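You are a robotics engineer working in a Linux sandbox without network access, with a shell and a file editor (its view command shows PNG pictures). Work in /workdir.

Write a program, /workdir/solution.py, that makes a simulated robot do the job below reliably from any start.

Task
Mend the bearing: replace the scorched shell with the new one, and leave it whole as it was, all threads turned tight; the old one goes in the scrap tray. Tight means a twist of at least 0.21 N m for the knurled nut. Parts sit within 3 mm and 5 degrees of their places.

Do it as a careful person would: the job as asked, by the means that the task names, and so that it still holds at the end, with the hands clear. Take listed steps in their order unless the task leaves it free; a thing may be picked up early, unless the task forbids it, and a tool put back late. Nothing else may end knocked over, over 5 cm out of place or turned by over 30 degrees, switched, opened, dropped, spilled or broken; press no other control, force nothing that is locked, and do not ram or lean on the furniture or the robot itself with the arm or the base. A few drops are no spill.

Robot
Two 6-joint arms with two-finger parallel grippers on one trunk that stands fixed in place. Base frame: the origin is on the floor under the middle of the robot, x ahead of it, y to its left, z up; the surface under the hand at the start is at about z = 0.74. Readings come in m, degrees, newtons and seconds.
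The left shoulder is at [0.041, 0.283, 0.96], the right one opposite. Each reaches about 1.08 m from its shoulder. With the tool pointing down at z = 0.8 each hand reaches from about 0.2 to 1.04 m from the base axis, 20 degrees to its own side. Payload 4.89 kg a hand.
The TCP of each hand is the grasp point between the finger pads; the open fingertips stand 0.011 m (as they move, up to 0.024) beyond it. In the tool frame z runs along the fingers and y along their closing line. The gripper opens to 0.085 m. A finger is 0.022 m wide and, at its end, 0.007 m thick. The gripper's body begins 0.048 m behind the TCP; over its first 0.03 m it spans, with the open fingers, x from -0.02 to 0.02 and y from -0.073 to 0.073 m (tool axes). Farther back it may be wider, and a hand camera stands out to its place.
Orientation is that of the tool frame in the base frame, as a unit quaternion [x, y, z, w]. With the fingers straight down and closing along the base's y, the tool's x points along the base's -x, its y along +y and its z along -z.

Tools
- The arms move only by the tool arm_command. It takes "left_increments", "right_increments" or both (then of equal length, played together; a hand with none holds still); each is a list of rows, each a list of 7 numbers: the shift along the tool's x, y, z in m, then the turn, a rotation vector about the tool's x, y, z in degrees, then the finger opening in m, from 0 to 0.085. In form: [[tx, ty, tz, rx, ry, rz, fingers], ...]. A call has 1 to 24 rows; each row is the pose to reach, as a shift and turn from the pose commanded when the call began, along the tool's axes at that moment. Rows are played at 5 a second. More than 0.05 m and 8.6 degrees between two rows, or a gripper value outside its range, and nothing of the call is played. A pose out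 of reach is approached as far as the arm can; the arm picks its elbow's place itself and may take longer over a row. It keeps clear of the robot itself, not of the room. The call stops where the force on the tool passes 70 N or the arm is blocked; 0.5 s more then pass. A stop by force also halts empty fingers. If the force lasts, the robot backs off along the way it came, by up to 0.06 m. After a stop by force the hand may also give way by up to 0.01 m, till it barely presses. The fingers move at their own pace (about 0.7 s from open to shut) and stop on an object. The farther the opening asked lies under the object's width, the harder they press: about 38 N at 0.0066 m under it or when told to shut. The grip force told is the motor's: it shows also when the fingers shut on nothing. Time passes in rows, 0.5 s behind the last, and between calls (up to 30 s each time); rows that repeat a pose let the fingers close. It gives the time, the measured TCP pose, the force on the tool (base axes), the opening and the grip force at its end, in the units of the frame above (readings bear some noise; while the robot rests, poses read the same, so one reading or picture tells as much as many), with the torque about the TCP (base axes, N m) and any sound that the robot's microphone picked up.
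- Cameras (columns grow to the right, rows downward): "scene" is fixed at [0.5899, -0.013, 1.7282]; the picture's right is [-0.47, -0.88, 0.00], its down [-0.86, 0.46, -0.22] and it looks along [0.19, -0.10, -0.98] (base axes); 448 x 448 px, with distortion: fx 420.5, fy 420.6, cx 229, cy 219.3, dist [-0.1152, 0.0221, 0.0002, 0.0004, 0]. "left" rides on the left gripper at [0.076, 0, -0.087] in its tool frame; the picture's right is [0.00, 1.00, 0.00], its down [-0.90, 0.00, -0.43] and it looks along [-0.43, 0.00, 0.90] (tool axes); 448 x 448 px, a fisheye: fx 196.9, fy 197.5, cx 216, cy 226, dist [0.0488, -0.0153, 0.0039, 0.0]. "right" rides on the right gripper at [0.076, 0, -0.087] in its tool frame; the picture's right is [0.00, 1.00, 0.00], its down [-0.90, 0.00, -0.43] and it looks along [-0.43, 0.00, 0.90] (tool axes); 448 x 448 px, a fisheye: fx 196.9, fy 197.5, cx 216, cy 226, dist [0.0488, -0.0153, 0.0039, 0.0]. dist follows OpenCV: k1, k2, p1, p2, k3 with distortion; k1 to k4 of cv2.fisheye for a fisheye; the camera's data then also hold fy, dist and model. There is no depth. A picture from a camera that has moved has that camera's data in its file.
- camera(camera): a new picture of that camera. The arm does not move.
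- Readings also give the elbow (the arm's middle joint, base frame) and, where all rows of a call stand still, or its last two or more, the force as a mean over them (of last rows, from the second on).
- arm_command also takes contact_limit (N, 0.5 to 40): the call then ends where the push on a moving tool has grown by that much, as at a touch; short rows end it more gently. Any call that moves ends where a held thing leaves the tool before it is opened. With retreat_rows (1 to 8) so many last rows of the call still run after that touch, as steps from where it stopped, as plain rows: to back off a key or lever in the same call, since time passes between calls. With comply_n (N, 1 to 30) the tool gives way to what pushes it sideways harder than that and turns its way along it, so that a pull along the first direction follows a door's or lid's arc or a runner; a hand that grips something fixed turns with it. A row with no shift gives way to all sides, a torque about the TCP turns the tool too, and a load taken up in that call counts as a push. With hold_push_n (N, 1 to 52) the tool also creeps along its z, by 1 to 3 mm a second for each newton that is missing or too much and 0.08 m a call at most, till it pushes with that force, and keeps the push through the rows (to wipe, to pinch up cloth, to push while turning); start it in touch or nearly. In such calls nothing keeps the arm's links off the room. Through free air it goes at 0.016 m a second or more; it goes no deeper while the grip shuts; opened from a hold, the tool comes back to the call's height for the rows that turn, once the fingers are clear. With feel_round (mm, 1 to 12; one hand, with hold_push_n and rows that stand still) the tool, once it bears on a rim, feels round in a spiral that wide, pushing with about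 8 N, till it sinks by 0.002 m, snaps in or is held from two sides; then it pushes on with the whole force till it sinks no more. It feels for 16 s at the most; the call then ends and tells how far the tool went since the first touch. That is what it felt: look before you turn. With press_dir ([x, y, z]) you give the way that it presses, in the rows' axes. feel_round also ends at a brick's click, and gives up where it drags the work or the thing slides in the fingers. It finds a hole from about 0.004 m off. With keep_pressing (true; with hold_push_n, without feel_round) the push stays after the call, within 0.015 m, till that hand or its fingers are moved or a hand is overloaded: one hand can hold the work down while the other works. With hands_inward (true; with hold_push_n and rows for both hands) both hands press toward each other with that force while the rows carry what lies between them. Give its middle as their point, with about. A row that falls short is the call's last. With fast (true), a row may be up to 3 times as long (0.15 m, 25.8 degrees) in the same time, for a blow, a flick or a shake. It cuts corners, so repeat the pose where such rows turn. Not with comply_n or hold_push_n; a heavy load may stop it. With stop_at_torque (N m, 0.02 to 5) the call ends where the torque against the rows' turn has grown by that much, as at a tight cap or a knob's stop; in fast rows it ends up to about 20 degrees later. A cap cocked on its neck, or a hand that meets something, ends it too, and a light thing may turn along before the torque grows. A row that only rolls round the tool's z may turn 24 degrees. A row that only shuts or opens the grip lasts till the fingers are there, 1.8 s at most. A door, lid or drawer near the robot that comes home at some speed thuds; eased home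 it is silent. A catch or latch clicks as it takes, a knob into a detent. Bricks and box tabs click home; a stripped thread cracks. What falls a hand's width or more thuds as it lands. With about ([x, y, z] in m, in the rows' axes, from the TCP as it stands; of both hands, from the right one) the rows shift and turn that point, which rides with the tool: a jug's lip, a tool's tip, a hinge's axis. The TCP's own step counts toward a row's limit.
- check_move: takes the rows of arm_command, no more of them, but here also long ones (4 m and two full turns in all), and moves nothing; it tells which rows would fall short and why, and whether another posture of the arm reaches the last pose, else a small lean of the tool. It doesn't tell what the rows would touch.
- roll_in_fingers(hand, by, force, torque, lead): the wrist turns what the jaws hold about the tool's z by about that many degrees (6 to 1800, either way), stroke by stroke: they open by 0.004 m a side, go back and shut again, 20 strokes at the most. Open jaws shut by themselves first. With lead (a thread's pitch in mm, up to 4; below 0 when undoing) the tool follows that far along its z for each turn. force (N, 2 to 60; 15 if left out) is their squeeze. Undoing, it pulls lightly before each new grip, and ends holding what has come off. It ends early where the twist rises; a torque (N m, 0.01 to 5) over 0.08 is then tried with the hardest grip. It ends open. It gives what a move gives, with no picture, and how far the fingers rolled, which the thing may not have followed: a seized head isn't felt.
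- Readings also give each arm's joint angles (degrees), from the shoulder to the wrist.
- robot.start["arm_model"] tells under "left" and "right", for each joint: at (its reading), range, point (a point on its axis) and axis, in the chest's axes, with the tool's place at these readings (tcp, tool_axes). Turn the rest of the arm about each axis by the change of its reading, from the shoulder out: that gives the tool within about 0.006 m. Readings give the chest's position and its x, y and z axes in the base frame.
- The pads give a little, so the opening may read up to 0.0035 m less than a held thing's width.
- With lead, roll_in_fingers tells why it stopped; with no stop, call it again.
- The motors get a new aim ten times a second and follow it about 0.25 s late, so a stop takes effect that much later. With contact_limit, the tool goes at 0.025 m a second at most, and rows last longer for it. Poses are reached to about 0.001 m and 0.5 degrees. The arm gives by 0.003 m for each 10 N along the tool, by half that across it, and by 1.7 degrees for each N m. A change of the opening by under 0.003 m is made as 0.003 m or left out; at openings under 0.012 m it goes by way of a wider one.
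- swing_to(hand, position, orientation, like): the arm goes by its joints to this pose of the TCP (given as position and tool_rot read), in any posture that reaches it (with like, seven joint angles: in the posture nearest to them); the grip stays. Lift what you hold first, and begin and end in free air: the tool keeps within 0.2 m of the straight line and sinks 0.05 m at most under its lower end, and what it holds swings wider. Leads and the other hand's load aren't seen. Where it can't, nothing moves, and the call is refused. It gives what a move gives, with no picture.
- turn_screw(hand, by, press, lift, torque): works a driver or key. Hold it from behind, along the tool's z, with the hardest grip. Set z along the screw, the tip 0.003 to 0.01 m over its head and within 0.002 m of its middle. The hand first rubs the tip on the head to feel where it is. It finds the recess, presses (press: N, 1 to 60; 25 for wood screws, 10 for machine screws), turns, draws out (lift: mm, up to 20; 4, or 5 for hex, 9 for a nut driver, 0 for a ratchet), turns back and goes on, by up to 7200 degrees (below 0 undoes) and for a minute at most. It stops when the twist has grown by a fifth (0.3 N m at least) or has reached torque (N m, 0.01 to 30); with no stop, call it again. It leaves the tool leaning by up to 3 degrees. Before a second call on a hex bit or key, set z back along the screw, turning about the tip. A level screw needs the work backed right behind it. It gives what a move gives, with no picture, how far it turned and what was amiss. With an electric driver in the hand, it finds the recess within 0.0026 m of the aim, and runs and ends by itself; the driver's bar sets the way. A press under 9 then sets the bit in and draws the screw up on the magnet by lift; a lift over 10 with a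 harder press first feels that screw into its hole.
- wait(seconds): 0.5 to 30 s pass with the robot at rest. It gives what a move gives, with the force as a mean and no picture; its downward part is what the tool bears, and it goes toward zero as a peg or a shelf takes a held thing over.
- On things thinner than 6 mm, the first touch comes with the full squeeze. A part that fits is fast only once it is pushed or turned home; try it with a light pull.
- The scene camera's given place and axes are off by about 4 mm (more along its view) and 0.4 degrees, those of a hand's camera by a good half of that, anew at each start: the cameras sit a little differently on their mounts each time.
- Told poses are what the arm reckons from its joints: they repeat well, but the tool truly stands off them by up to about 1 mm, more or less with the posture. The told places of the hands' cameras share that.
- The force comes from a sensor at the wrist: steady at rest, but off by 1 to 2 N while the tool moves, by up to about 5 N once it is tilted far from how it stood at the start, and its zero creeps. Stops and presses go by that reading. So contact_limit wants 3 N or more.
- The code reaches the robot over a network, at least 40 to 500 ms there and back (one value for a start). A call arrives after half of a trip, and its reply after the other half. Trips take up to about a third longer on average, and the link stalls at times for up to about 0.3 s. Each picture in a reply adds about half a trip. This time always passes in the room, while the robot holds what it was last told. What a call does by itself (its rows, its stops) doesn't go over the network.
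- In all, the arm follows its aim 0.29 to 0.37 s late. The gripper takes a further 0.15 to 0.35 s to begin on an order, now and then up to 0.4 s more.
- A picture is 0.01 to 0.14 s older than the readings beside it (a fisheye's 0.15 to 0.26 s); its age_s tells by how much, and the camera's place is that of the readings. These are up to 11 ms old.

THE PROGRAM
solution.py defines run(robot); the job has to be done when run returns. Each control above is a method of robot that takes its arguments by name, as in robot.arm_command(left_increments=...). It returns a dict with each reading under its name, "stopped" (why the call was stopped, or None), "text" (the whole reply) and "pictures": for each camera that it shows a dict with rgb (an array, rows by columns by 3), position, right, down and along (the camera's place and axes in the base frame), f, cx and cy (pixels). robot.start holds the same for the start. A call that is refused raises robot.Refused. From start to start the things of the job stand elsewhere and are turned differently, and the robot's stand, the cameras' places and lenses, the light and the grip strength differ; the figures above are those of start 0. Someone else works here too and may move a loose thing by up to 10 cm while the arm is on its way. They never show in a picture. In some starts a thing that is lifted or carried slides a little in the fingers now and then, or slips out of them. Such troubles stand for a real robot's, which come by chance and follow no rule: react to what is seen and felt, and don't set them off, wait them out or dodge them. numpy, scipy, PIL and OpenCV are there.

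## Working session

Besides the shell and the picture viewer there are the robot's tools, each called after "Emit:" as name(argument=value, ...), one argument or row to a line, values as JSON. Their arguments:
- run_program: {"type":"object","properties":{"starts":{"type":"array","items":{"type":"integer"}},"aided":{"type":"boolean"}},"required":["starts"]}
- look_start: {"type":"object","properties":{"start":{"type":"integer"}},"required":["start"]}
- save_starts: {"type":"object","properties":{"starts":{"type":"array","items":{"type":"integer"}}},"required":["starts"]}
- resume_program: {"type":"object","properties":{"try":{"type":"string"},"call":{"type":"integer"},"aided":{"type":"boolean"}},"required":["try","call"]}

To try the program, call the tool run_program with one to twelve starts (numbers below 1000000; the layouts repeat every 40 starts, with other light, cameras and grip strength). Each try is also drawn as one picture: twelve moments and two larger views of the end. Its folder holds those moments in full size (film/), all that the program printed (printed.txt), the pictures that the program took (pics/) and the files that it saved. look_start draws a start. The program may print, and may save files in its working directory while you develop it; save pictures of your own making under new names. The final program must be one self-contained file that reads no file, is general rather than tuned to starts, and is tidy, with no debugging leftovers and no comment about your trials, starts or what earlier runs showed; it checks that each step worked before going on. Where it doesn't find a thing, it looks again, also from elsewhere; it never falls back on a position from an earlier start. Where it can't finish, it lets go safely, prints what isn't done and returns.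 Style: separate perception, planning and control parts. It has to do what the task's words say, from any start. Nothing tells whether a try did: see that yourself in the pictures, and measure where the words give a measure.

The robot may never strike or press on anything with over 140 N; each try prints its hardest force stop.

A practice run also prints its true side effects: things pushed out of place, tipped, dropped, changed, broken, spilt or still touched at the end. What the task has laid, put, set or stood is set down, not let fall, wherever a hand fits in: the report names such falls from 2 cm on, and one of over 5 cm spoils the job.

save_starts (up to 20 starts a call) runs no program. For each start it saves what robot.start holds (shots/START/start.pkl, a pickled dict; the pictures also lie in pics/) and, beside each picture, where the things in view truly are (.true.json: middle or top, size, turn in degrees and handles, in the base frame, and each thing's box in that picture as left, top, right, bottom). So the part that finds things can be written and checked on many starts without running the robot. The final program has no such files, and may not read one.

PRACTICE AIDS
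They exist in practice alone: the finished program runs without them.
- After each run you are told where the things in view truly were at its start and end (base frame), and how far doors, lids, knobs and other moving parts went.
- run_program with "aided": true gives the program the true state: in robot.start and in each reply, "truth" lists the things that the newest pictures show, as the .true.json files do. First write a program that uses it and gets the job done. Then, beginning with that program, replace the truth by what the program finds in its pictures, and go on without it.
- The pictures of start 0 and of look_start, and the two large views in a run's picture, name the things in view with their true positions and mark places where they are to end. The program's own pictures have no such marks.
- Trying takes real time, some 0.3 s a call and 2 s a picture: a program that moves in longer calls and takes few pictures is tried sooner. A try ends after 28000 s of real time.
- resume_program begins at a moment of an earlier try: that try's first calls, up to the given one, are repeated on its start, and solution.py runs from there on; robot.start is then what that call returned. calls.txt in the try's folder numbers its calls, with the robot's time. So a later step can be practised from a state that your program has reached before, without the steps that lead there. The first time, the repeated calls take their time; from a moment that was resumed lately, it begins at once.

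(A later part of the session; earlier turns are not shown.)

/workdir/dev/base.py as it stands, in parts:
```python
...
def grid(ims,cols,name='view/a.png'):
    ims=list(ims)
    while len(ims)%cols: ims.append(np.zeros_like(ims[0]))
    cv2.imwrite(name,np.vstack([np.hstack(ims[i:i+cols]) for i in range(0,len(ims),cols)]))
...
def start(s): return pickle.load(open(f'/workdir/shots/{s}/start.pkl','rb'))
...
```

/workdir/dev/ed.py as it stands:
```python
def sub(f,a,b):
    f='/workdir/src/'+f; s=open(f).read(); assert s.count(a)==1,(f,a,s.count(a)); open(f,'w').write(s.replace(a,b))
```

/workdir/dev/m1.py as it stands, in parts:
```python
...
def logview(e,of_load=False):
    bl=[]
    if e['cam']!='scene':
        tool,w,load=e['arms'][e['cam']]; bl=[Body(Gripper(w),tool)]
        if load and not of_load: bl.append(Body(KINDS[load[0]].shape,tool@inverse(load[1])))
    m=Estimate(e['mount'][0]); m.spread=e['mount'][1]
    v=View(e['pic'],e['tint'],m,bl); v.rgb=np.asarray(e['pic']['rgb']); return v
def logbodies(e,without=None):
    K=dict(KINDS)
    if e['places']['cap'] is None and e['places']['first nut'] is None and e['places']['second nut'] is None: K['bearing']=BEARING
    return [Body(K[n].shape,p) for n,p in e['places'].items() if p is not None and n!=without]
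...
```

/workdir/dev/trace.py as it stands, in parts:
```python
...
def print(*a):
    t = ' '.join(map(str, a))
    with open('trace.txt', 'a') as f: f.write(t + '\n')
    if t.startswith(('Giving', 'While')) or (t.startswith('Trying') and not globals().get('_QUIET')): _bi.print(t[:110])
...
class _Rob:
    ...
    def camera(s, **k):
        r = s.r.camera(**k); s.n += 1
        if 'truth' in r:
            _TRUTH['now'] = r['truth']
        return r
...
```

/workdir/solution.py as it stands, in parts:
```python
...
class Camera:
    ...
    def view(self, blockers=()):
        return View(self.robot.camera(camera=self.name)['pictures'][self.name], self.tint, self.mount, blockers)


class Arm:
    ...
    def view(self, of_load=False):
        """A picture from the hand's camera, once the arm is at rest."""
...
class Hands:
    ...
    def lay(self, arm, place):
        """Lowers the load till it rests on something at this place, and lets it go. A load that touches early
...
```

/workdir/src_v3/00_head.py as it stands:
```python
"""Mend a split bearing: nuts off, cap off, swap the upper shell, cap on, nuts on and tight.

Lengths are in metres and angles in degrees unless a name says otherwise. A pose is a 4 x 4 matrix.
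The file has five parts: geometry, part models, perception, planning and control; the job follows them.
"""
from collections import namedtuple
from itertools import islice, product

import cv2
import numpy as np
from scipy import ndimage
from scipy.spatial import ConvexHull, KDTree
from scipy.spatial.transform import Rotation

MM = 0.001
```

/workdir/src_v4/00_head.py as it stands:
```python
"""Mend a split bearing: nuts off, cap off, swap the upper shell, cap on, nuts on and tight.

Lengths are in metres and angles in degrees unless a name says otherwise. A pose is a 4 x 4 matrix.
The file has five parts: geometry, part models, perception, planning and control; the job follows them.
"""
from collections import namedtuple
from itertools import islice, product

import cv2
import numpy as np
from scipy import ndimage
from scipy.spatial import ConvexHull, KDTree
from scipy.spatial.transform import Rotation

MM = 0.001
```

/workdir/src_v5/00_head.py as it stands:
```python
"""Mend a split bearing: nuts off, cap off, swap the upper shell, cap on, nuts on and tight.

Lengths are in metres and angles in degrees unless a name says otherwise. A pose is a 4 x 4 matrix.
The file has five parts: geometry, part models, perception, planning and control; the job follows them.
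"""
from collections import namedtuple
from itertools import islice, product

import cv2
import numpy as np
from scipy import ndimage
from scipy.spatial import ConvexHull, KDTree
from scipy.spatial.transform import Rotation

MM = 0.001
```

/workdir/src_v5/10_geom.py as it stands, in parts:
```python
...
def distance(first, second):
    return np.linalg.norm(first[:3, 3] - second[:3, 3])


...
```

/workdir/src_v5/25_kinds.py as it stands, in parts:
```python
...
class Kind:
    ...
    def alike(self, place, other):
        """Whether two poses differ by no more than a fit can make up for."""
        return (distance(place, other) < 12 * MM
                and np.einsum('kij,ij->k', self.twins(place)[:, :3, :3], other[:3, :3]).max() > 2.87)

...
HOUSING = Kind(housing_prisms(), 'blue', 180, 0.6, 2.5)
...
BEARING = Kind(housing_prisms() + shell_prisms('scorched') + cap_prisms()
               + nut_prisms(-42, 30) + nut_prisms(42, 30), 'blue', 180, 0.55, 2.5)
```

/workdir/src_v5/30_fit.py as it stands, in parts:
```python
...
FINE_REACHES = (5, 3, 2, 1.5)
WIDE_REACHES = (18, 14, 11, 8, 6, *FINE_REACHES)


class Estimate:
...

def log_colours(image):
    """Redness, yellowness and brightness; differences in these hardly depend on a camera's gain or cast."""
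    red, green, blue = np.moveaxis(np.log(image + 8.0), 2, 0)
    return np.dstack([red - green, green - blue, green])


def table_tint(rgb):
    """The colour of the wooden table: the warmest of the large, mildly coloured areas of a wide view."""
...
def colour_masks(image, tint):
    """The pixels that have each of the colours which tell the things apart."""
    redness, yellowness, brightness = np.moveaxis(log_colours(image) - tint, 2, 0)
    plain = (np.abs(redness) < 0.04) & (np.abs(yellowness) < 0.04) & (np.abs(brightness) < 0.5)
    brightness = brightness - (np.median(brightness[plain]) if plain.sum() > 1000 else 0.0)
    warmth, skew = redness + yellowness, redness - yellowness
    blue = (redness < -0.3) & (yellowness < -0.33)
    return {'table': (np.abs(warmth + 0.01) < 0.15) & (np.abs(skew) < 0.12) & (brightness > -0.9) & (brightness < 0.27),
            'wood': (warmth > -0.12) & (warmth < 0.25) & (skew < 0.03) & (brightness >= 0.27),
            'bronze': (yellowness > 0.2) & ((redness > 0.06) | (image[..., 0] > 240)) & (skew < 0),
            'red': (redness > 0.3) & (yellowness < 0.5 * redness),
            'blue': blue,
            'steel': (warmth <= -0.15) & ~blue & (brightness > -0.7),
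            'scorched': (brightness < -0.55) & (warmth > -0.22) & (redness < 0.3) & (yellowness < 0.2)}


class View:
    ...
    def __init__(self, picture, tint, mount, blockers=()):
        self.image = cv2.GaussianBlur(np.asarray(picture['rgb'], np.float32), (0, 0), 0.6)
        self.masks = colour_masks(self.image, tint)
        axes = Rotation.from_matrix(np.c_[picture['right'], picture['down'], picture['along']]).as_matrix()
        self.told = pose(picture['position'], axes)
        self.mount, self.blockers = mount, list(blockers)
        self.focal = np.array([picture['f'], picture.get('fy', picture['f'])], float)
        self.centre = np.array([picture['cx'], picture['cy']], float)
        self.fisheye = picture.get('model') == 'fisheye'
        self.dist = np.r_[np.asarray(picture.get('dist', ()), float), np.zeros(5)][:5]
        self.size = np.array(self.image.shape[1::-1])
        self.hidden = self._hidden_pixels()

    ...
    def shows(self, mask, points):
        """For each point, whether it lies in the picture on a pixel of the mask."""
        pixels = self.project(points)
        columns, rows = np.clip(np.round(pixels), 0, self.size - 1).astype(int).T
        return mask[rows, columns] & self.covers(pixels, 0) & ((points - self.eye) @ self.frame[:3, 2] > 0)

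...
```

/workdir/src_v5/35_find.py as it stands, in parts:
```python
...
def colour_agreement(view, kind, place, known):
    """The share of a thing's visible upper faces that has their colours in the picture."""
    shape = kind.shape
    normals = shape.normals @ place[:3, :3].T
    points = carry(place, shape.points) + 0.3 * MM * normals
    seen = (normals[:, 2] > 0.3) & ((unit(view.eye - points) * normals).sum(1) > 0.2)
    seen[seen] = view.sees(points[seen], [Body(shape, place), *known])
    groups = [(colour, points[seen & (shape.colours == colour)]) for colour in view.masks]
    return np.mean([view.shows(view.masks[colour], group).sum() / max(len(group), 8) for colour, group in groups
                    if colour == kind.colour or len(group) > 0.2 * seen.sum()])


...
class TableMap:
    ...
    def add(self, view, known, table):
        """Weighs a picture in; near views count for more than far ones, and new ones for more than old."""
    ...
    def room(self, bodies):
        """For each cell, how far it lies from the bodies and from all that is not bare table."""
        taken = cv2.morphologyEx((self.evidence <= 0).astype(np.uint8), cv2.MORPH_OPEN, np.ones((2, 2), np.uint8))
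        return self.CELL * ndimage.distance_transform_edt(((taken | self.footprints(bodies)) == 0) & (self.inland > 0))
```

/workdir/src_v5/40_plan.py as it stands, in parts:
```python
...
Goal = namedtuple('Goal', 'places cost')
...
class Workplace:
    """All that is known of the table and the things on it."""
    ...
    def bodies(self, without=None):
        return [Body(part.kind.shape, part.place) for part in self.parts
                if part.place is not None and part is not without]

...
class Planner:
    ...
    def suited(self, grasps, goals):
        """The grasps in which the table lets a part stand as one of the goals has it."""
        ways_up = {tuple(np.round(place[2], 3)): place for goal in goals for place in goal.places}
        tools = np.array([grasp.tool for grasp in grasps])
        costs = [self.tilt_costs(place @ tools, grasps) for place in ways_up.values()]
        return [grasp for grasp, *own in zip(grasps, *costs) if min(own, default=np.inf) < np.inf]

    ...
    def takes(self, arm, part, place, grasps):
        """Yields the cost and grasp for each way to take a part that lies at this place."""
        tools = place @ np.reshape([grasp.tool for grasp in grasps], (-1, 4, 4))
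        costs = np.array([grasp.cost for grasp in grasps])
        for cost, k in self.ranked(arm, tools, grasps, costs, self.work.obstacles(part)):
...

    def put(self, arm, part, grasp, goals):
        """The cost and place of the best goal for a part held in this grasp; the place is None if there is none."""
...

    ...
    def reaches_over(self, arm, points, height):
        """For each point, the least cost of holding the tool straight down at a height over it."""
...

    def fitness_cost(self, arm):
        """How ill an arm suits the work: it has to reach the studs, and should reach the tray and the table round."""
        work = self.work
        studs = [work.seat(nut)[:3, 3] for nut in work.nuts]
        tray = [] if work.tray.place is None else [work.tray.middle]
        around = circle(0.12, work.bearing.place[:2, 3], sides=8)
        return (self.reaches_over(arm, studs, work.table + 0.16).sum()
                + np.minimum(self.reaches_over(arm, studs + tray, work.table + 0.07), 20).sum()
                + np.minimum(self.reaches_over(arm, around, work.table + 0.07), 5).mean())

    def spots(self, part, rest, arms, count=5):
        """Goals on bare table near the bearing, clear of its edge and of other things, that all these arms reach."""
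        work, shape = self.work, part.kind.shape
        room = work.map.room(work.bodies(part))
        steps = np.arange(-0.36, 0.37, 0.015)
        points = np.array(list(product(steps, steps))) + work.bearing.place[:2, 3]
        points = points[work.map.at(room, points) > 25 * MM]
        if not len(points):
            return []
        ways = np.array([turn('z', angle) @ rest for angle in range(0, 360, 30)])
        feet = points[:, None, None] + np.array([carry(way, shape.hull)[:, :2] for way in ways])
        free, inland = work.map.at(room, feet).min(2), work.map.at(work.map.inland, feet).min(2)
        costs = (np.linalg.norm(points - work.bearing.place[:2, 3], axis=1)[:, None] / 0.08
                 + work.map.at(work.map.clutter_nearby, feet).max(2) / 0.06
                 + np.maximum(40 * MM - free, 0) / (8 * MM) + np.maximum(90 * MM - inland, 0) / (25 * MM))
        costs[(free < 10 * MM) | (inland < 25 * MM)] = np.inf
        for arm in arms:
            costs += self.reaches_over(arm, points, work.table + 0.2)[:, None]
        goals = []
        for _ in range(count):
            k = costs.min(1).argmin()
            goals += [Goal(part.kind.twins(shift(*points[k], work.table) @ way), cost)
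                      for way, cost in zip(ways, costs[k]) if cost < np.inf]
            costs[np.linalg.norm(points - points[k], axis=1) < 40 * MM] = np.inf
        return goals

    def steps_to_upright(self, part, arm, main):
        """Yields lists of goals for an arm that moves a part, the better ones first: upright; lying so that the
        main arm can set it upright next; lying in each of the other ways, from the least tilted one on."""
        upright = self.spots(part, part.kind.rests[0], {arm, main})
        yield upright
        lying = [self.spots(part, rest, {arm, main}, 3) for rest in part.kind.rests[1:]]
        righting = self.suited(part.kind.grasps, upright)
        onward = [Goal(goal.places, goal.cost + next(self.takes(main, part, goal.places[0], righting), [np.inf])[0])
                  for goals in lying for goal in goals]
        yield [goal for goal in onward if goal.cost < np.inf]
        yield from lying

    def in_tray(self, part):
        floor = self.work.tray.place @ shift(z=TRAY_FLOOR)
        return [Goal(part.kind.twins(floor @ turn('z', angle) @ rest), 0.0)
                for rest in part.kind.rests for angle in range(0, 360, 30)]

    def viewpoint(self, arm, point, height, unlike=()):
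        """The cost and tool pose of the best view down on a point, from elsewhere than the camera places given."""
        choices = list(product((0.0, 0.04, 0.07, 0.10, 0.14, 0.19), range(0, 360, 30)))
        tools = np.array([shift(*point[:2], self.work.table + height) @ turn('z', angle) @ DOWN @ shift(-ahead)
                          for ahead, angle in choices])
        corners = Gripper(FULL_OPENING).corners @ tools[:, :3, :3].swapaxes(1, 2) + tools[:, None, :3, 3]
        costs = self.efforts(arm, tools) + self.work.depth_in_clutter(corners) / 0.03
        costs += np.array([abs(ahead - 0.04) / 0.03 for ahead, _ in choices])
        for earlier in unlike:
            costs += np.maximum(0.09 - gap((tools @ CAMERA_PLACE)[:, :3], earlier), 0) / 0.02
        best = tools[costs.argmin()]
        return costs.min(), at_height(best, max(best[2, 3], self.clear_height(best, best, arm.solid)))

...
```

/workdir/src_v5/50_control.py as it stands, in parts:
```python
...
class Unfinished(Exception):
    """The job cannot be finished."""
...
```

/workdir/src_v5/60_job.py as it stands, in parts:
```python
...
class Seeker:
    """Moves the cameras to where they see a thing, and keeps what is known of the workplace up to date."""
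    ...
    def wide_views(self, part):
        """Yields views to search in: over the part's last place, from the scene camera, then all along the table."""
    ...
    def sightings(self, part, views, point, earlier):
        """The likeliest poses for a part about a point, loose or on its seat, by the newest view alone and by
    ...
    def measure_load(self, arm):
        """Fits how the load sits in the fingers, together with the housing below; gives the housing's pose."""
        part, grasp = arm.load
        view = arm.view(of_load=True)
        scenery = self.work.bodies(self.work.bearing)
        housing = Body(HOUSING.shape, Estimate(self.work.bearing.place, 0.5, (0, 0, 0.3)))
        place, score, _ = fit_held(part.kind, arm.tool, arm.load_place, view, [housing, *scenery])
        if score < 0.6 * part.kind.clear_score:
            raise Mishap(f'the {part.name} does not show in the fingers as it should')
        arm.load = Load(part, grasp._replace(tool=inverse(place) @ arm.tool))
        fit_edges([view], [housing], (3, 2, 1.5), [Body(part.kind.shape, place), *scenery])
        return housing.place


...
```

```bash
cd /workdir; cat > dev/tint1.py <<'E'
exec(open('dev/base.py').read())
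def gain(rgb,k): return np.clip(np.asarray(rgb,np.float32)*k,0,255).round().astype(np.uint8)
def tint2(rgb, share=0.006):
    image = cv2.GaussianBlur(np.asarray(rgb, np.float32), (0, 0), 0.8)
    colours = log_colours(image)[(image[..., 1] > 40) & (image.max(2) < 250)]
    colours = colours[np.abs(colours[:, 0] - colours[:, 1]) < 0.22]
    warmth, levels = colours[:, 0] + colours[:, 1], np.arange(-0.4, 1.1, 0.02)
    counts = ndimage.gaussian_filter1d(np.histogram(warmth, levels)[0].astype(float), 1.2)
    peaks = (counts == ndimage.maximum_filter1d(counts, 5)) & (counts > min(0.08*counts.max(), share*448*448))
    k=np.nonzero(peaks)[0][-1]
    others=counts[(counts == ndimage.maximum_filter1d(counts, 5))&(np.arange(len(counts))>k)]
    return np.median(colours[np.abs(warmth - levels[k] - 0.01) < 0.04], axis=0), counts[k]/448/448, counts[k]/counts.max(), others.max(initial=0)/448/448
rows=[]
for d in sorted(glob.glob('shots/*')):
    s=int(d.split('/')[1]); st=start(s)
    for c in ('scene','left','right'):
        rgb=st['pictures'][c]['rgb']; t0=table_tint(rgb)
        if (s,c)==(85,'left'): print(tint2(rgb,0.002)); continue
        for level in (0,55,170,200,220):
            k=level/(np.exp(t0[2])-8) if level else 1
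            if k<0.9 and (rgb.max(2)>253).mean()>0.05: continue
            t,a,b,o=tint2(gain(rgb,k),0.002); rows.append((s,c,level,*(t-t0-(0,0,np.log(((np.exp(t0[2])-8)*k+8)/np.exp(t0[2])))),a,b,o))
np.set_printoptions(suppress=True,linewidth=150)
for level in (0,55,170,200,220):
    A=np.array([r[3:] for r in rows if r[2]==level]); print(level); print(np.percentile(A,[0,1,5,50,95,99,100],axis=0).round(4))
    print([r[:2] for r in rows if r[2]==level and abs(r[3]+r[4])>0.09])
E
python3 dev/tint1.py
```

```text
(array([0.06199169, 0.05223417, 4.4669065 ], dtype=float32), np.float64(0.05573842479363144), np.float64(1.0), np.float64(0.0019703695032474927))
0
[[-0.0026 -0.0063 -0.6904  0.0021  0.0161  0.    ]
 [-0.0001 -0.0003 -0.5296  0.0029  0.0251  0.    ]
 [-0.     -0.     -0.0012  0.0149  0.1295  0.    ]
 [ 0.     -0.     -0.      0.0265  0.2809  0.0001]
 [ 0.0001  0.0002  0.0002  0.0624  0.5902  0.0002]
 [ 0.0683  0.1044  0.0008  0.0705  0.6709  0.0009]
 [ 0.0743  0.1238  0.0022  0.0745  0.7713  0.0016]]
[(10, 'scene'), (1019, 'scene'), (1031, 'scene'), (1033, 'scene'), (1037, 'scene'), (1042, 'left'), (1058, 'scene'), (1062, 'scene'), (1071, 'scene'), (1085, 'scene'), (17, 'scene'), (2, 'left'), (27, 'scene'), (32, 'scene'), (8, 'scene'), (81, 'scene')]
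55
[[-0.0193 -0.0256 -0.0097  0.0039  0.0604  0.    ]
 [-0.016  -0.0248 -0.0084  0.0143  0.1352  0.    ]
 [-0.0148 -0.0234 -0.0047  0.0162  0.1532  0.    ]
 [-0.011  -0.0158  0.0029  0.0277  0.3021  0.0001]
 [-0.0075 -0.0103  0.0082  0.063   0.601   0.0002]
 [-0.0041 -0.0053  0.0117  0.0703  0.7345  0.0002]
 [ 0.0018 -0.0016  0.014   0.0838  0.817   0.0008]]
[]
170
[[-0.0005 -0.0006 -0.7141  0.002   0.0216  0.    ]
 [ 0.0004  0.0005 -0.5752  0.0021  0.0288  0.    ]
 [ 0.001   0.0011 -0.5051  0.0029  0.0408  0.    ]
 [ 0.0038  0.0053 -0.0009  0.0237  0.374   0.    ]
 [ 0.0649  0.1198  0.005   0.0594  0.9724  0.0014]
 [ 0.0747  0.1337  0.0078  0.068   1.      0.0017]
 [ 0.0813  0.1412  0.0103  0.0732  1.      0.0019]]
[(10, 'scene'), (1005, 'scene'), (1006, 'scene'), (1009, 'scene'), (1010, 'scene'), (1011, 'scene'), (1020, 'scene'), (1023, 'scene'), (1026, 'scene'), (1029, 'scene'), (1031, 'scene'), (1033, 'scene'), (1037, 'scene'), (1042, 'left'), (1044, 'scene'), (1045, 'scene'), (1048, 'scene'), (1056, 'scene'), (1057, 'scene'), (1058, 'scene'), (1060, 'scene'), (1061, 'scene'), (1062, 'scene'), (1065, 'scene'), (1071, 'scene'), (1080, 'scene'), (1082, 'scene'), (1084, 'scene'), (1085, 'scene'), (1088, 'scene'), (1089, 'scene'), (1090, 'scene'), (1091, 'scene'), (1092, 'scene'), (14, 'scene'), (16, 'scene'), (17, 'scene'), (18, 'scene'), (2, 'left'), (20, 'scene'), (25, 'scene'), (27, 'scene'), (32, 'scene'), (33, 'scene'), (34, 'scene'), (38, 'scene'), (4, 'scene'), (5, 'scene'), (67, 'scene'), (7, 'scene'), (8, 'scene'), (81, 'scene')]
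200
[[-0.1752 -0.2651 -0.7194  0.002   0.0367  0.    ]
 [ 0.0005 -0.0058 -0.575   0.0021  0.0479  0.    ]
 [ 0.0021 -0.004  -0.5089  0.0027  0.0681  0.    ]
 [ 0.005   0.0009 -0.0423  0.0165  0.344   0.    ]
 [ 0.0671  0.1263 -0.0122  0.042   1.      0.0014]
 [ 0.0779  0.1374 -0.0047  0.052   1.      0.0018]
 [ 0.0856  0.154   0.0045  0.0641  1.      0.002 ]]
[(10, 'scene'), (1005, 'scene'), (1006, 'scene'), (1009, 'scene'), (1010, 'scene'), (1011, 'scene'), (1019, 'scene'), (1020, 'scene'), (1023, 'scene'), (1025, 'scene'), (1026, 'scene'), (1029, 'scene'), (1031, 'scene'), (1033, 'scene'), (1037, 'scene'), (1042, 'left'), (1044, 'scene'), (1045, 'scene'), (1048, 'scene'), (1049, 'scene'), (1056, 'scene'), (1057, 'scene'), (1058, 'scene'), (1060, 'scene'), (1061, 'scene'), (1062, 'scene'), (1065, 'scene'), (1071, 'scene'), (1080, 'scene'), (1082, 'scene'), (1082, 'left'), (1084, 'scene'), (1085, 'scene'), (1088, 'scene'), (1089, 'scene'), (1090, 'scene'), (1091, 'scene'), (1092, 'scene'), (14, 'scene'), (16, 'scene'), (17, 'scene'), (18, 'scene'), (2, 'left'), (20, 'scene'), (25, 'scene'), (27, 'scene'), (32, 'scene'), (33, 'scene'), (34, 'scene'), (38, 'scene'), (4, 'scene'), (5, 'scene'), (7, 'scene'), (8, 'scene'), (81, 'scene')]
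220
[[-0.1883 -0.2681 -0.7249  0.0013  0.0502  0.    ]
 [-0.0044 -0.0186 -0.5845  0.0016  0.0566  0.    ]
 [-0.0025 -0.0131 -0.5261  0.0024  0.0685  0.    ]
 [ 0.0054 -0.0032 -0.1339  0.0062  0.1524  0.    ]
 [ 0.0695  0.1313 -0.0732  0.0188  0.9453  0.0013]
 [ 0.0799  0.143  -0.0515  0.0303  1.      0.0015]
 [ 0.0865  0.1555 -0.0034  0.0546  1.      0.0018]]
[(10, 'scene'), (1000, 'scene'), (1002, 'left'), (1005, 'scene'), (1006, 'scene'), (1009, 'scene'), (1010, 'scene'), (1011, 'scene'), (1019, 'scene'), (1020, 'scene'), (1023, 'scene'), (1025, 'scene'), (1026, 'scene'), (1029, 'scene'), (1030, 'scene'), (1031, 'scene'), (1033, 'scene'), (1037, 'scene'), (1039, 'scene'), (1041, 'scene'), (1042, 'left'), (1044, 'scene'), (1045, 'scene'), (1048, 'scene'), (1049, 'scene'), (1056, 'scene'), (1057, 'scene'), (1058, 'scene'), (1059, 'scene'), (1060, 'scene'), (1061, 'scene'), (1062, 'scene'), (1065, 'scene'), (1066, 'scene'), (1071, 'scene'), (1079, 'scene'), (1080, 'scene'), (1082, 'scene'), (1082, 'left'), (1084, 'scene'), (1085, 'scene'), (1088, 'scene'), (1089, 'scene'), (1090, 'scene'), (1091, 'scene'), (1092, 'scene'), (14, 'scene'), (16, 'scene'), (17, 'scene'), (18, 'scene'), (2, 'left'), (20, 'scene'), (25, 'scene'), (27, 'scene'), (3, 'scene'), (30, 'scene'), (32, 'scene'), (33, 'scene'), (34, 'scene'), (38, 'scene'), (4, 'scene'), (5, 'scene'), (6, 'scene'), (67, 'scene'), (7, 'scene'), (8, 'scene'), (81, 'scene')]
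```

```bash
cd /workdir; cat > dev/tint1.py <<'E'
exec(open('dev/base.py').read())
def gain(rgb,k): return np.clip(np.asarray(rgb,np.float32)*k,0,255).round().astype(np.uint8)
def tint2(rgb, share=0.0065):
    image = cv2.GaussianBlur(np.asarray(rgb, np.float32), (0, 0), 0.8)
    colours = log_colours(image)
    colours[..., 0] = np.where(image[..., 0] > 250, np.maximum(colours[..., 0], 0.82 * colours[..., 1]), colours[..., 0])
    colours = colours[(image[..., 1] > 35) & (image[..., 1] < 250) & (np.abs(colours[..., 0] - colours[..., 1]) < 0.22)]
    warmth, levels = colours[:, 0] + colours[:, 1], np.arange(-0.4, 1.1, 0.02)
    counts = ndimage.gaussian_filter1d(np.histogram(warmth, levels)[0].astype(float), 1.2)
    peaks = (counts == ndimage.maximum_filter1d(counts, 5)) & (counts > share*448*448)
    k=np.nonzero(peaks)[0][-1]
    others=counts[(counts == ndimage.maximum_filter1d(counts, 5))&(np.arange(len(counts))>k)]
    return np.median(colours[np.abs(warmth - levels[k] - 0.01) < 0.04], axis=0), counts[k]/448/448, counts[k]/counts.max(), others.max(initial=0)/448/448
rows=[]
for d in sorted(glob.glob('shots/*')):
    s=int(d.split('/')[1]); st=start(s)
    for c in ('scene','left','right'):
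        rgb=st['pictures'][c]['rgb']; t0=table_tint(rgb)
        if (s,c)==(85,'left'): print(tint2(rgb)); continue
        for level in (0,55,170,200,220):
            k=level/(np.exp(t0[2])-8) if level else 1
            if k<0.9 and (rgb.max(2)>253).mean()>0.05: continue
            t,a,b,o=tint2(gain(rgb,k)); rows.append((s,c,level,*(t-t0-(0,0,np.log(((np.exp(t0[2])-8)*k+8)/np.exp(t0[2])))),a,b,o))
np.set_printoptions(suppress=True,linewidth=150)
for level in (0,55,170,200,220):
    A=np.array([r[3:] for r in rows if r[2]==level]); print(level); print(np.percentile(A,[0,1,5,50,95,99,100],axis=0).round(4))
    print([(*r[:2],round(float(r[3]+r[4]),2)) for r in rows if r[2]==level and abs(r[3]+r[4])>0.09])
E
python3 dev/tint1.py
```

```text
(array([0.18152592, 0.21275806, 5.4576597 ], dtype=float32), np.float64(0.009239884260584263), np.float64(0.1595574646204465), np.float64(6.581152323502617e-05))
0
[[-0.0802 -0.125  -0.0119  0.0144  0.1116  0.    ]
 [-0.0003 -0.0004 -0.0011  0.0151  0.1232  0.    ]
 [-0.     -0.     -0.0003  0.0167  0.138   0.    ]
 [ 0.     -0.     -0.0001  0.0277  0.2808  0.0001]
 [ 0.      0.0001  0.0003  0.063   0.5889  0.0015]
 [ 0.0001  0.0004  0.0022  0.0715  0.7339  0.004 ]
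 [ 0.0002  0.0007  0.657   0.0846  1.      0.0054]]
[(1002, 'left', -0.21), (1082, 'left', -0.19)]
55
[[-0.0676 -0.1186 -0.0117  0.0144  0.1308  0.    ]
 [-0.0159 -0.0251 -0.0098  0.0149  0.1407  0.    ]
 [-0.0149 -0.0236 -0.0061  0.0168  0.1552  0.    ]
 [-0.011  -0.016   0.0011  0.0285  0.3064  0.0001]
 [-0.0075 -0.0106  0.0061  0.0634  0.6142  0.0002]
 [-0.005  -0.0071  0.009   0.0718  0.7396  0.0003]
 [ 0.0019 -0.0037  0.5725  0.0848  0.8077  0.0039]]
[(1082, 'left', -0.19)]
170
[[-0.1891 -0.2686 -0.5001  0.0137  0.138   0.    ]
 [ 0.0003  0.0003 -0.0106  0.0147  0.1409  0.    ]
 [ 0.0009  0.0011 -0.0067  0.0163  0.1705  0.    ]
 [ 0.0032  0.0038 -0.0001  0.0275  0.389   0.0001]
 [ 0.0069  0.0108  0.0052  0.0617  1.      0.0033]
 [ 0.0075  0.0119  0.0078  0.0698  1.      0.0045]
 [ 0.0084  0.013   0.0103  0.083   1.      0.0052]]
[(1002, 'left', -0.46), (1082, 'left', -0.44)]
200
[[-0.1888 -0.2685 -0.5057  0.0117  0.1778  0.    ]
 [-0.0121 -0.0028 -0.035   0.0132  0.1912  0.    ]
 [-0.0023 -0.0001 -0.0227  0.0146  0.2187  0.    ]
 [ 0.0054  0.0064 -0.0072  0.0252  0.4904  0.0001]
 [ 0.0125  0.0114  0.0004  0.0576  1.      0.0029]
 [ 0.0176  0.0138  0.0028  0.0645  1.      0.0044]
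 [ 0.0195  0.0169  0.0081  0.0758  1.      0.0051]]
[(1002, 'left', -0.46), (1082, 'left', -0.44)]
220
[[-0.1882 -0.2681 -0.5111  0.01    0.1657  0.    ]
 [-0.0396 -0.0027 -0.0433  0.0113  0.2108  0.    ]
 [-0.0156  0.0009 -0.027   0.0128  0.2364  0.    ]
 [ 0.0081  0.007  -0.0091  0.0232  0.4947  0.0001]
 [ 0.0416  0.0143  0.004   0.0517  1.      0.0028]
 [ 0.0623  0.0167  0.0129  0.0576  1.      0.0043]
 [ 0.0974  0.0198  0.0453  0.066   1.      0.005 ]]
[(1, 'scene', 0.12), (1002, 'left', -0.46), (1082, 'left', -0.44)]
```

```bash
cd /workdir; cat > dev/tint2.py <<'E'
src=open('dev/tint1.py').read().split('rows=[]')[0]; exec(src)
ims=[]
for s in (2,1002,1042,1082):
    rgb=start(s)['pictures']['left']['rgb']; t=tint2(rgb); print(s,t,table_tint(rgb))
    image = cv2.GaussianBlur(np.asarray(rgb, np.float32), (0, 0), 0.8); c=log_colours(image); w=c[...,0]+c[...,1]
    ims.append(np.asarray(rgb)[...,::-1].copy()); ims.append(cv2.applyColorMap(np.clip((w+0.1)/0.8*255,0,255).astype(np.uint8),cv2.COLORMAP_JET))
    m=colour_masks(image,t[0]); ims.append(np.dstack([m['steel'],m['table'],m['wood']]).astype(np.uint8)*255)
ims=[cv2.resize(i,(300,300)) for i in ims]; grid(ims,3)
E
python3 dev/tint2.py
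```

```text
2 (array([0.11030602, 0.11392188, 4.9797544 ], dtype=float32), np.float64(0.03246083502214531), np.float64(0.3612102605382592), np.float64(0.0030719814340995316)) [0.11057353 0.11347008 4.9760246 ]
1002 (array([0.12556171, 0.16084957, 5.069314  ], dtype=float32), np.float64(0.02503382456336256), np.float64(0.29816093198373445), np.float64(0.003973795756313716)) [0.2058053  0.28586793 4.4122653 ]
1042 (array([0.19840336, 0.21417832, 4.850742  ], dtype=float32), np.float64(0.027529282434330064), np.float64(0.32126017124619144), np.float64(0.004011002110783773)) [0.19838953 0.21423674 4.8516283 ]
1082 (array([0.16046667, 0.16732001, 4.8236103 ], dtype=float32), np.float64(0.028840100636151896), np.float64(0.32276066531303926), np.float64(0.0037899777002653985)) [0.22779536 0.28546143 4.236418  ]
```

View /workdir/view/a.png

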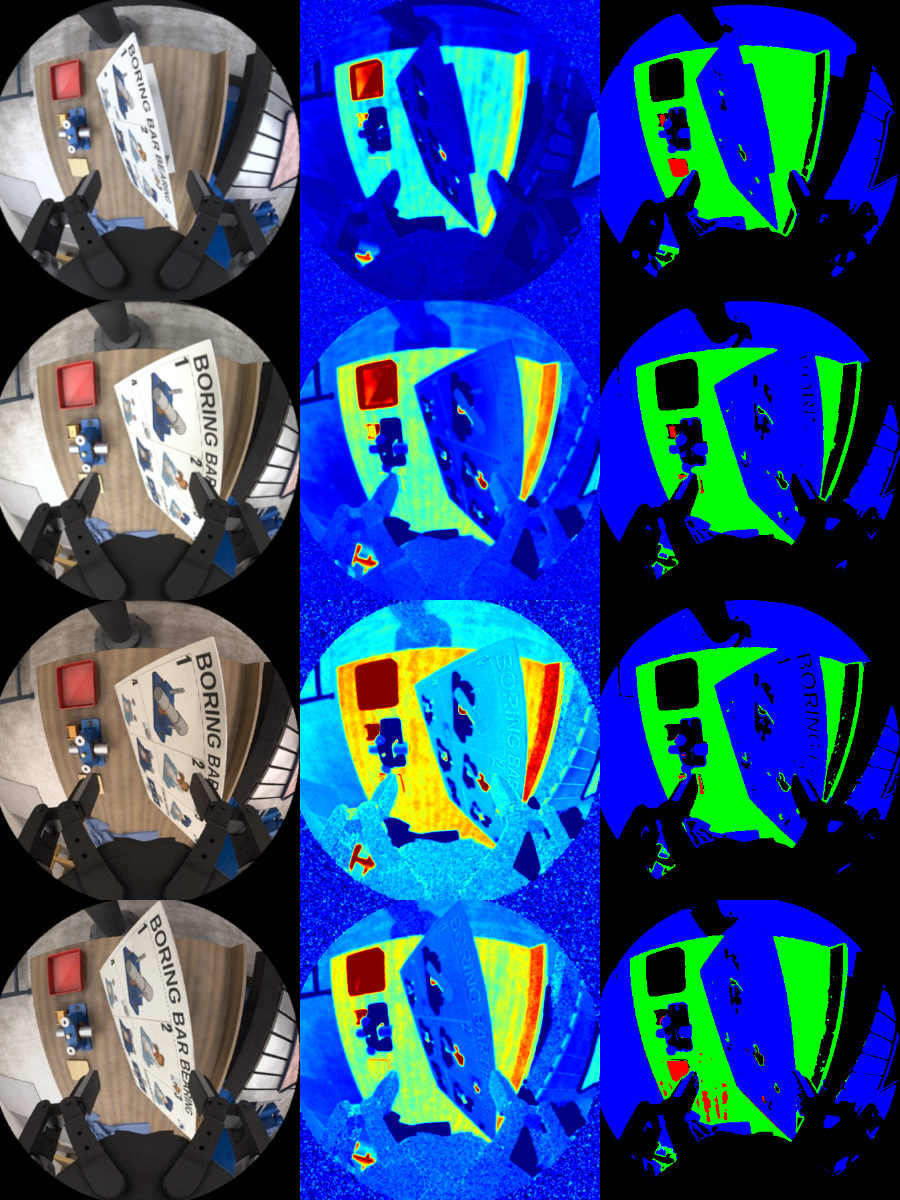

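```bash
cd /workdir; cat > dev/p25.py <<'E'
exec(open('dev/ed.py').read())
sub('30_fit.py','''WIDE_REACHES = (18, 14, 11, 8, 6, *FINE_REACHES)
''','''WIDE_REACHES = (18, 14, 11, 8, 6, *FINE_REACHES)
CLIPPED = 250
''')
s=open('src/30_fit.py').read()
a=s.index('def log_colours'); b=s.index("    plain = (np.abs(redness)")
s=s[:a]+'''def log_colours(image, tint=(0.0, 0.0, 0.0)):
    """Redness, yellowness and brightness, counted from a tint; so they hardly depend on a camera's gain or cast.
    Clipped red, and clipped green where the table is that bright, are made up as they would be on wood."""
    red, green, blue = np.moveaxis(np.log(image + 8.0) - tint[2] - (tint[0], 0, -tint[1]), 2, 0)
    clipped = np.moveaxis(image > CLIPPED, 2, 0)
    green = np.where(clipped[1] & ~clipped[2] & (blue < 0.3), np.maximum(green, blue), green)
    red = np.where(clipped[0], np.maximum(red, green + 0.82 * (green - blue)), red)
    return np.dstack([red - green, green - blue, green])


def table_tint(rgb):
    """The colour of the wooden table: the warmest of the large, mildly coloured areas of a wide view."""
    image = cv2.GaussianBlur(np.asarray(rgb, np.float32), (0, 0), 0.8)
    colours = log_colours(image)[(image[..., 1] > 35) & (image[..., 1] < CLIPPED)]
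    colours = colours[np.abs(colours[:, 0] - colours[:, 1]) < 0.22]
    warmth, levels = colours[:, 0] + colours[:, 1], np.arange(-0.4, 1.1, 0.02)
    shares = ndimage.gaussian_filter1d(np.histogram(warmth, levels)[0] / image[..., 0].size, 1.2)
    peaks = (shares == ndimage.maximum_filter1d(shares, 5)) & (shares >= min(0.0075, shares.max()))
    return np.median(colours[np.abs(warmth - levels[:-1][peaks][-1] - 0.01) < 0.04], axis=0)


def exposure_fault(tint):
    """A cost that grows as a camera shows the table far too bright or too dark."""
    return 40 * max(0.0, abs(tint[2] - np.log(115)) - 0.42)


def colour_masks(image, tint):
    """The pixels that have each of the colours which tell the things apart."""
    redness, yellowness, brightness = np.moveaxis(log_colours(image, tint), 2, 0)
'''+s[b:]
open('src/30_fit.py','w').write(s)
sub('30_fit.py','''        self.masks = colour_masks(self.image, tint)
''','''        self.masks, self.glare = colour_masks(self.image, tint), self.image[..., 1] > CLIPPED
''')
sub('35_find.py','''    """The share of a thing's visible upper faces that has their colours in the picture."""''',
'''    """The share of a thing's visible upper faces that has their colours in the picture; bronze may glare."""''')
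sub('35_find.py','''    groups = [(colour, points[seen & (shape.colours == colour)]) for colour in view.masks]
    return np.mean([view.shows(view.masks[colour], group).sum()''','''    masks = {**view.masks, 'bronze': view.masks['bronze'] | view.glare}
    groups = [(colour, points[seen & (shape.colours == colour)]) for colour in masks]
    return np.mean([view.shows(masks[colour], group).sum()''')
# planning
sub('40_plan.py','''        """How ill an arm suits the work: it has to reach the studs, and should reach the tray and the table round."""''',
'''        """How ill an arm suits the work: it has to reach the studs, and should reach the tray and the table round
        and have a camera that sees well."""''')
sub('40_plan.py','''                + np.minimum(self.reaches_over(arm, around, work.table + 0.07), 5).mean())''',
'''                + np.minimum(self.reaches_over(arm, around, work.table + 0.07), 5).mean()
                + exposure_fault(arm.camera.tint))''')
sub('40_plan.py','''        room = work.map.room(work.bodies(part))''','''        room = work.map.room(work.bodies())''')
s=open('src/40_plan.py').read()
a=s.index('    def steps_to_upright'); b=s.index('    def in_tray')
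s=s[:a]+'''    def handy(self, arm, part, grasps, goals):
        """The goals from which an arm can take a part on in one of these grasps, with the cost of that added."""
        costs = [next(self.takes(arm, part, goal.places[0], grasps), [np.inf])[0] for goal in goals]
        return [Goal(goal.places, goal.cost + cost) for goal, cost in zip(goals, costs) if cost < np.inf]

    def steps_to_upright(self, part, arm, main):
        """Yields lists of goals for an arm that moves a part, the better ones first: upright, with room for the
        main arm to take it as its seat needs; lying so that the main arm can set it upright next; lying in each
        of the other ways, from the least tilted one on."""
        kind = part.kind
        upright = self.handy(main, part, kind.seating, self.spots(part, kind.rests[0], {arm, main}))
        yield upright
        lying = [self.spots(part, rest, {arm, main}, 3) for rest in kind.rests[1:]]
        yield self.handy(main, part, self.suited(kind.grasps, upright), sum(lying, []))
        yield from lying

'''+s[b:]
open('src/40_plan.py','w').write(s)
sub('40_plan.py','''        costs += np.array([abs(ahead - 0.04) / 0.03 for ahead, _ in choices])''',
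'''        costs += np.array([abs(ahead - 0.04) / 0.03 for ahead, _ in choices]) + exposure_fault(arm.camera.tint)''')
sub('60_job.py','''        part, grasp = arm.load
        for rest in rests:
            place = self.planner.put(arm, part, grasp, self.planner.spots(part, rest, {arm, self.main}))[1]
            if place is not None:
                return self.hands.lay(arm, place)
''','''        """Lays the load on bare table; where none is known, it looks round for some."""
        part, grasp = arm.load
        for _ in chain([None], self.seeker.wide_views(part)):
            for rest in rests:
                place = self.planner.put(arm, part, grasp, self.planner.spots(part, rest, {arm, self.main}))[1]
                if place is not None:
                    return self.hands.lay(arm, place)
''')
sub('00_head.py','import islice, product','import chain, islice, product')
E
python3 dev/p25.py; dev/mk.sh clean; grep -n "chain" solution.py | head -30
```

```text
import 6.9s
2072 solution.py
7:from itertools import chain, islice, product
1147:        good, rolls, links = arm.chain.postures(tools)
1368:        self.chain = Chain(robot.start, hand)
1387:        return self.chain.roll_sign * self.reading('joint angles')[-1]
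1439:            wanted = self.chain.postures(target[None])[1][0] - self.roll
1784:        rolls = arm.chain.postures(tools)[1]
1870:        for _ in chain([None], self.seeker.wide_views(part)):
```

```bash
cd /workdir; python3 - <<'E'
exec(open('dev/ed.py').read())
sub('00_head.py','import chain, islice, product','import islice, product')
sub('60_job.py','''        part, grasp = arm.load
        for _ in chain([None], self.seeker.wide_views(part)):
            for rest in rests:
                place = self.planner.put(arm, part, grasp, self.planner.spots(part, rest, {arm, self.main}))[1]
                if place is not None:
                    return self.hands.lay(arm, place)
        raise Unfinished(f'there is no room to lay the {part.name} down')
''','''        part, grasp = arm.load
        views = self.seeker.wide_views(part)
        while True:
            for rest in rests:
                place = self.planner.put(arm, part, grasp, self.planner.spots(part, rest, {arm, self.main}))[1]
                if place is not None:
                    return self.hands.lay(arm, place)
            if next(views, None) is None:
                raise Unfinished(f'there is no room to lay the {part.name} down')
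''')
E
cat > dev/x1.py <<'E'
# sightings under synthetic exposure: python3 dev/x1.py level run...
exec(open('dev/m1.py').read().split("if __name__")[0])
def gain(rgb,k): return np.clip(np.asarray(rgb,np.float32)*k,0,255).round().astype(np.uint8)
level=float(sys.argv[1]); out={}
for run in sys.argv[2:]:
    L=pickle.load(open(f'runs/{run}/log.pkl','rb')); st=start(int(run.split('start')[1]))
    T={}
    for c in ('left','right','scene'):
        rgb=st['pictures'][c]['rgb']; k=level/(np.exp(table_tint(rgb)[2])-8) if level and c!='scene' else 1; T[c]=(k,table_tint(gain(rgb,k)))
    def view(e):
        e=dict(e); k,e['tint']=T[e['cam']]; e['pic']=dict(e['pic'],rgb=gain(e['pic']['rgb'],k)); return logview(e)
    w=Workplace(); sk=Seeker.__new__(Seeker); sk.work=w; res=[]
    for k,e in enumerate(L[:6]): w.map.add(view(e),logbodies(e if k else L[1]),e['table'])
    room=(w.map.room(logbodies(L[6]))>0.04).sum()
    for k,e in enumerate(L):
        if e.get('nth')!=1 or not e['found']: continue
        part=[p for p in w.parts if p.name==e['part']][0]
        w.table=e['table']; w.bearing.kind=HOUSING if e['places']['cap'] is not None or e['places']['first nut'] is not None else BEARING
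        for p in w.parts: p.place=e['places'][p.name]
        S=sk.sightings(part,[view(e)],e['point'],[]); ref,sc,_=e['found'][0]
        if not S: res.append('%s NONE'%part.name[:6]); continue
        d=distance(S[0].place,ref)*1000; ok=part.kind.alike(S[0].place,ref)
        res.append('%s %.2f/%.2f%s'%(part.name[:6],S[0].score,sc,'' if ok and d<2 else ' d%.0f%s'%(d,'' if ok else '!')))
    print(run,'room',room,'; '.join(res),flush=True)
E
R="012_start12 012_start14 012_start17 012_start19 011_start1 011_start5"; ls -d runs/011* runs/012* | tr '\n' ' '
```

```text
runs/011_start12 runs/011_start2 runs/011_start21 runs/011_start24 runs/011_start25 runs/011_start28 runs/011_start3 runs/011_start30 runs/011_start38 runs/011_start6 runs/011_start7 runs/011_start8 runs/012_start10 runs/012_start11 runs/012_start13 runs/012_start14 runs/012_start15 runs/012_start16 runs/012_start17 runs/012_start18 runs/012_start19 runs/012_start4 runs/012_start5 runs/012_start9 
```

```bash
cd /workdir; R="023_start25 023_start35"; ls -d runs/023*|tr '\n' ' '; export OMP_NUM_THREADS=1; (timeout 560 python3 dev/x1.py 0 $R > /tmp/x0.txt 2>&1 &  timeout 560 python3 dev/x1.py 235 $R > /tmp/x235.txt 2>&1; wait); cat /tmp/x0.txt; echo; cat /tmp/x235.txt
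```

```text
runs/023_start1 runs/023_start2 runs/023_start21 runs/023_start24 runs/023_start25 runs/023_start27 runs/023_start33 runs/023_start34 runs/023_start35 runs/023_start36 023_start25 room 4688 bearin 0.67/0.67; first  0.83/0.83; second 0.60/0.60; cap 0.76/0.76; scrap  0.60/0.60; scorch 0.72/0.79; scrap  0.61/0.61; new sh 0.60/0.60; new sh 0.84/0.84; new sh 0.81/0.81; cap 0.89/0.98; cap 0.79/0.79; cap 0.73/0.73; cap 0.77/0.77; cap 0.76/0.76; cap 0.78/0.78; cap 0.53/0.53; cap 0.63/0.63; cap 0.63/0.63; cap 0.45/0.45
023_start35 room 3416 bearin 0.72/0.72; first  0.28/0.30 d10!; first  0.29/0.29; first  0.54/0.54; first  NONE; first  NONE

023_start25 room 2786 bearin 0.66/0.67; first  0.69/0.83; second 0.66/0.60 d9!; cap 0.73/0.76; scrap  0.43/0.60 d3; scorch 0.76/0.79; scrap  0.48/0.61 d2; new sh 0.42/0.60 d34!; new sh 0.39/0.84 d23!; new sh 0.79/0.81; cap 0.71/0.98; cap 0.38/0.79 d27!; cap 0.42/0.73 d6; cap NONE; cap 0.75/0.76; cap 0.73/0.78; cap 0.53/0.53; cap NONE; cap 0.58/0.63; cap 0.32/0.45 d21!
023_start35 room 1874 bearin 0.75/0.72; first  NONE; first  0.51/0.29 d27!; first  0.57/0.54; first  NONE; first  NONE
```

```bash
cd /workdir; R="012_start10 012_start13 012_start15 012_start17 012_start19 012_start9"; export OMP_NUM_THREADS=1; (for l in 0 190; do timeout 280 python3 dev/x1.py $l $R > /tmp/x$l.txt 2>&1; done & for l in 235 55; do timeout 280 python3 dev/x1.py $l $R > /tmp/x$l.txt 2>&1; done; wait); for l in 0 190 235 55; do echo == $l; cat /tmp/x$l.txt; done
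```

```text
== 0
012_start10 room 4106 bearin 0.68/0.31; second 0.89/0.89; cap 0.83/0.83; scorch 0.75/0.75; scrap  0.66/0.66; scorch 0.78/0.78; scrap  0.67/0.67; new sh 0.92/0.92; new sh 0.93/0.93; new sh 0.89/0.89; new sh 0.79/0.79; cap 0.86/0.86; cap 0.80/0.41 d50!; cap 0.71/0.36 d18!; cap 0.73/0.32 d14!; cap 0.72/0.37 d18!; cap 0.72/0.31 d14!; cap 0.76/0.29 d34!; cap 0.71/0.38 d25!; cap 0.67/0.29 d11!
012_start13 room 6523 bearin 0.68/0.68; first  0.58/0.58; first  0.66/0.68 d2; second 0.76/0.76; cap 0.73/0.73; scorch 0.68/0.68; scrap  0.69/0.69; scorch 0.77/0.77; scrap  0.72/0.71; new sh 0.83/0.83; new sh 0.60/0.60 d10!; new sh 0.79/0.79; new sh 0.80/0.80; new sh 0.77/0.77; new sh 0.83/0.83; new sh 0.83/0.83; new sh 0.84/0.84; new sh 0.80/0.80; new sh 0.85/0.85; new sh 0.69/0.69; new sh 0.90/0.90; new sh 0.88/0.88; new sh 0.91/0.91; new sh 0.89/0.89; new sh 0.88/0.88; new sh 0.88/0.88; new sh 0.88/0.88
012_start15 room 4059 bearin 0.72/0.72; first  0.85/0.85
012_start17 room 4633 bearin 0.76/0.76; first  0.60/0.61 d53!; first  NONE; first  NONE; first  NONE; first  0.60/0.59; first  0.40/0.61 d19!; first  NONE; first  NONE; first  NONE; first  NONE
012_start19 room 7314 bearin 0.64/0.64; first  0.49/0.49; first  0.31/0.31; first  0.40/0.40; first  0.32/0.32; first  NONE
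012_start9 room 3556 bearin 0.63/0.24 d4; second 0.84/0.84; scorch 0.73/0.73; scrap  0.63/0.63; scorch 0.75/0.75; scrap  0.61/0.60; new sh 0.49/0.50 d15!; new sh 0.74/0.74; new sh 0.80/0.80; new sh 0.82/0.82; new sh 0.81/0.81; cap 0.82/0.82; cap 0.81/0.81; cap 0.64/0.64; first  0.80/0.80; second 0.79/0.79; scorch 0.64/0.64; scrap  0.70/0.70
== 190
012_start10 room 4089 bearin 0.69/0.31; second 0.88/0.89; cap 0.77/0.83; scorch 0.80/0.75; scrap  0.61/0.66; scorch 0.80/0.78; scrap  0.63/0.67; new sh 0.91/0.92; new sh 0.91/0.93; new sh 0.89/0.89; new sh 0.81/0.79; cap 0.85/0.86; cap 0.81/0.41 d50!; cap 0.74/0.36 d18!; cap 0.76/0.32 d14!; cap 0.74/0.37 d18!; cap 0.75/0.31 d14!; cap 0.78/0.29 d34!; cap 0.74/0.38 d25!; cap 0.68/0.29 d11!
012_start13 room 6436 bearin 0.69/0.68; first  0.61/0.58 d11!; first  0.67/0.68 d2; second 0.74/0.76; cap 0.67/0.73; scorch 0.72/0.68; scrap  0.42/0.69 d3; scorch 0.78/0.77; scrap  0.47/0.71; new sh 0.82/0.83; new sh 0.58/0.60 d10!; new sh 0.79/0.79; new sh 0.78/0.80; new sh 0.79/0.77; new sh 0.81/0.83; new sh 0.82/0.83; new sh 0.83/0.84; new sh 0.80/0.80; new sh 0.84/0.85; new sh 0.55/0.69 d8!; new sh 0.88/0.90; new sh 0.84/0.88; new sh 0.84/0.91; new sh 0.86/0.89; new sh 0.80/0.88; new sh 0.85/0.88; new sh 0.87/0.88
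012_start15 room 3271 bearin 0.72/0.72; first  0.82/0.85 d3
012_start17 room 4639 bearin 0.76/0.76; first  0.61/0.61 d54!; first  NONE; first  NONE; first  NONE; first  0.53/0.59 d24!; first  NONE; first  0.39/0.30 d63!; first  0.37/0.29 d27!; first  NONE; first  NONE
012_start19 room 7295 bearin 0.66/0.64; first  0.53/0.49 d18!; first  0.31/0.31; first  0.39/0.40 d13!; first  0.41/0.32 d26!; first  0.36/0.28 d50!
== 235
012_start10 room 3455 bearin 0.67/0.31; second 0.80/0.89; cap NONE; scorch 0.81/0.75; scrap  0.53/0.66; scorch 0.81/0.78; scrap  0.52/0.67; new sh 0.84/0.92; new sh 0.42/0.93 d35!; new sh 0.88/0.89; new sh 0.81/0.79; cap 0.80/0.86; cap 0.79/0.41 d50!; cap 0.75/0.36 d18!; cap 0.77/0.32 d14!; cap 0.73/0.37 d18!; cap 0.76/0.31 d14!; cap 0.77/0.29 d34!; cap 0.75/0.38 d25!; cap 0.69/0.29 d11!
012_start13 room 5921 bearin 0.66/0.68; first  0.57/0.58 d8!; first  0.60/0.68 d105!; second 0.67/0.76 d5; cap 0.52/0.73 d4; scorch 0.73/0.68; scrap  0.29/0.69; scorch 0.66/0.77; scrap  0.50/0.71; new sh 0.76/0.83; new sh 0.46/0.60 d15!; new sh 0.71/0.79; new sh 0.71/0.80; new sh 0.72/0.77; new sh 0.72/0.83; new sh 0.83/0.83; new sh 0.76/0.84; new sh 0.79/0.80; new sh 0.77/0.85; new sh 0.69/0.69; new sh 0.40/0.90 d21!; new sh 0.33/0.88 d6; new sh 0.32/0.91 d4; new sh 0.29/0.89 d16!; new sh 0.69/0.88; new sh 0.39/0.88 d3; new sh 0.35/0.88 d21!
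012_start15 room 1393 bearin 0.69/0.72; first  0.76/0.85 d8
012_start17 room 4504 bearin 0.75/0.76; first  0.61/0.61 d145!; first  0.34/0.30 d81!; first  NONE; first  0.46/0.58 d100!; first  0.53/0.59 d23!; first  0.46/0.61 d50!; first  NONE; first  NONE; first  NONE; first  0.46/0.33 d124!
== 55
012_start10 room 4130 bearin 0.57/0.31; second 0.89/0.89; cap 0.82/0.83; scorch 0.48/0.75; scrap  0.60/0.66; scorch 0.52/0.78; scrap  0.62/0.67; new sh 0.73/0.92; new sh 0.72/0.93; new sh 0.72/0.89; new sh 0.74/0.79; cap 0.83/0.86; cap 0.68/0.41 d50!; cap 0.52/0.36 d18!; cap 0.58/0.32 d14!; cap 0.56/0.37 d18!; cap 0.56/0.31 d14!; cap 0.62/0.29 d34!; cap 0.54/0.38 d25!; cap 0.54/0.29 d11!
012_start13 room 6532 bearin 0.56/0.68; first  0.43/0.58; first  0.57/0.68 d2; second 0.77/0.76; cap 0.69/0.73; scorch 0.42/0.68; scrap  0.66/0.69; scorch 0.56/0.77; scrap  0.70/0.71; new sh 0.66/0.83; new sh 0.54/0.60 d6!; new sh 0.69/0.79; new sh 0.68/0.80; new sh 0.67/0.77; new sh 0.68/0.83; new sh 0.69/0.83; new sh 0.69/0.84; new sh 0.66/0.80; new sh 0.70/0.85; new sh 0.53/0.69; new sh 0.77/0.90; new sh 0.77/0.88; new sh 0.79/0.91; new sh 0.76/0.89; new sh 0.73/0.88; new sh 0.76/0.88; new sh 0.77/0.88
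012_start15 room 4506 bearin 0.62/0.72; first  0.85/0.85
012_start17 room 4645 bearin 0.69/0.76; first  0.45/0.61 d53!; first  NONE; first  NONE; first  NONE; first  0.57/0.59; first  NONE; first  NONE; first  NONE; first  NONE; first  NONE
012_start19 room 7322 bearin 0.53/0.64; first  0.44/0.49 d23!; first  NONE; first  0.37/0.40 d16!; first  0.32/0.32 d30!; first  NONE
```

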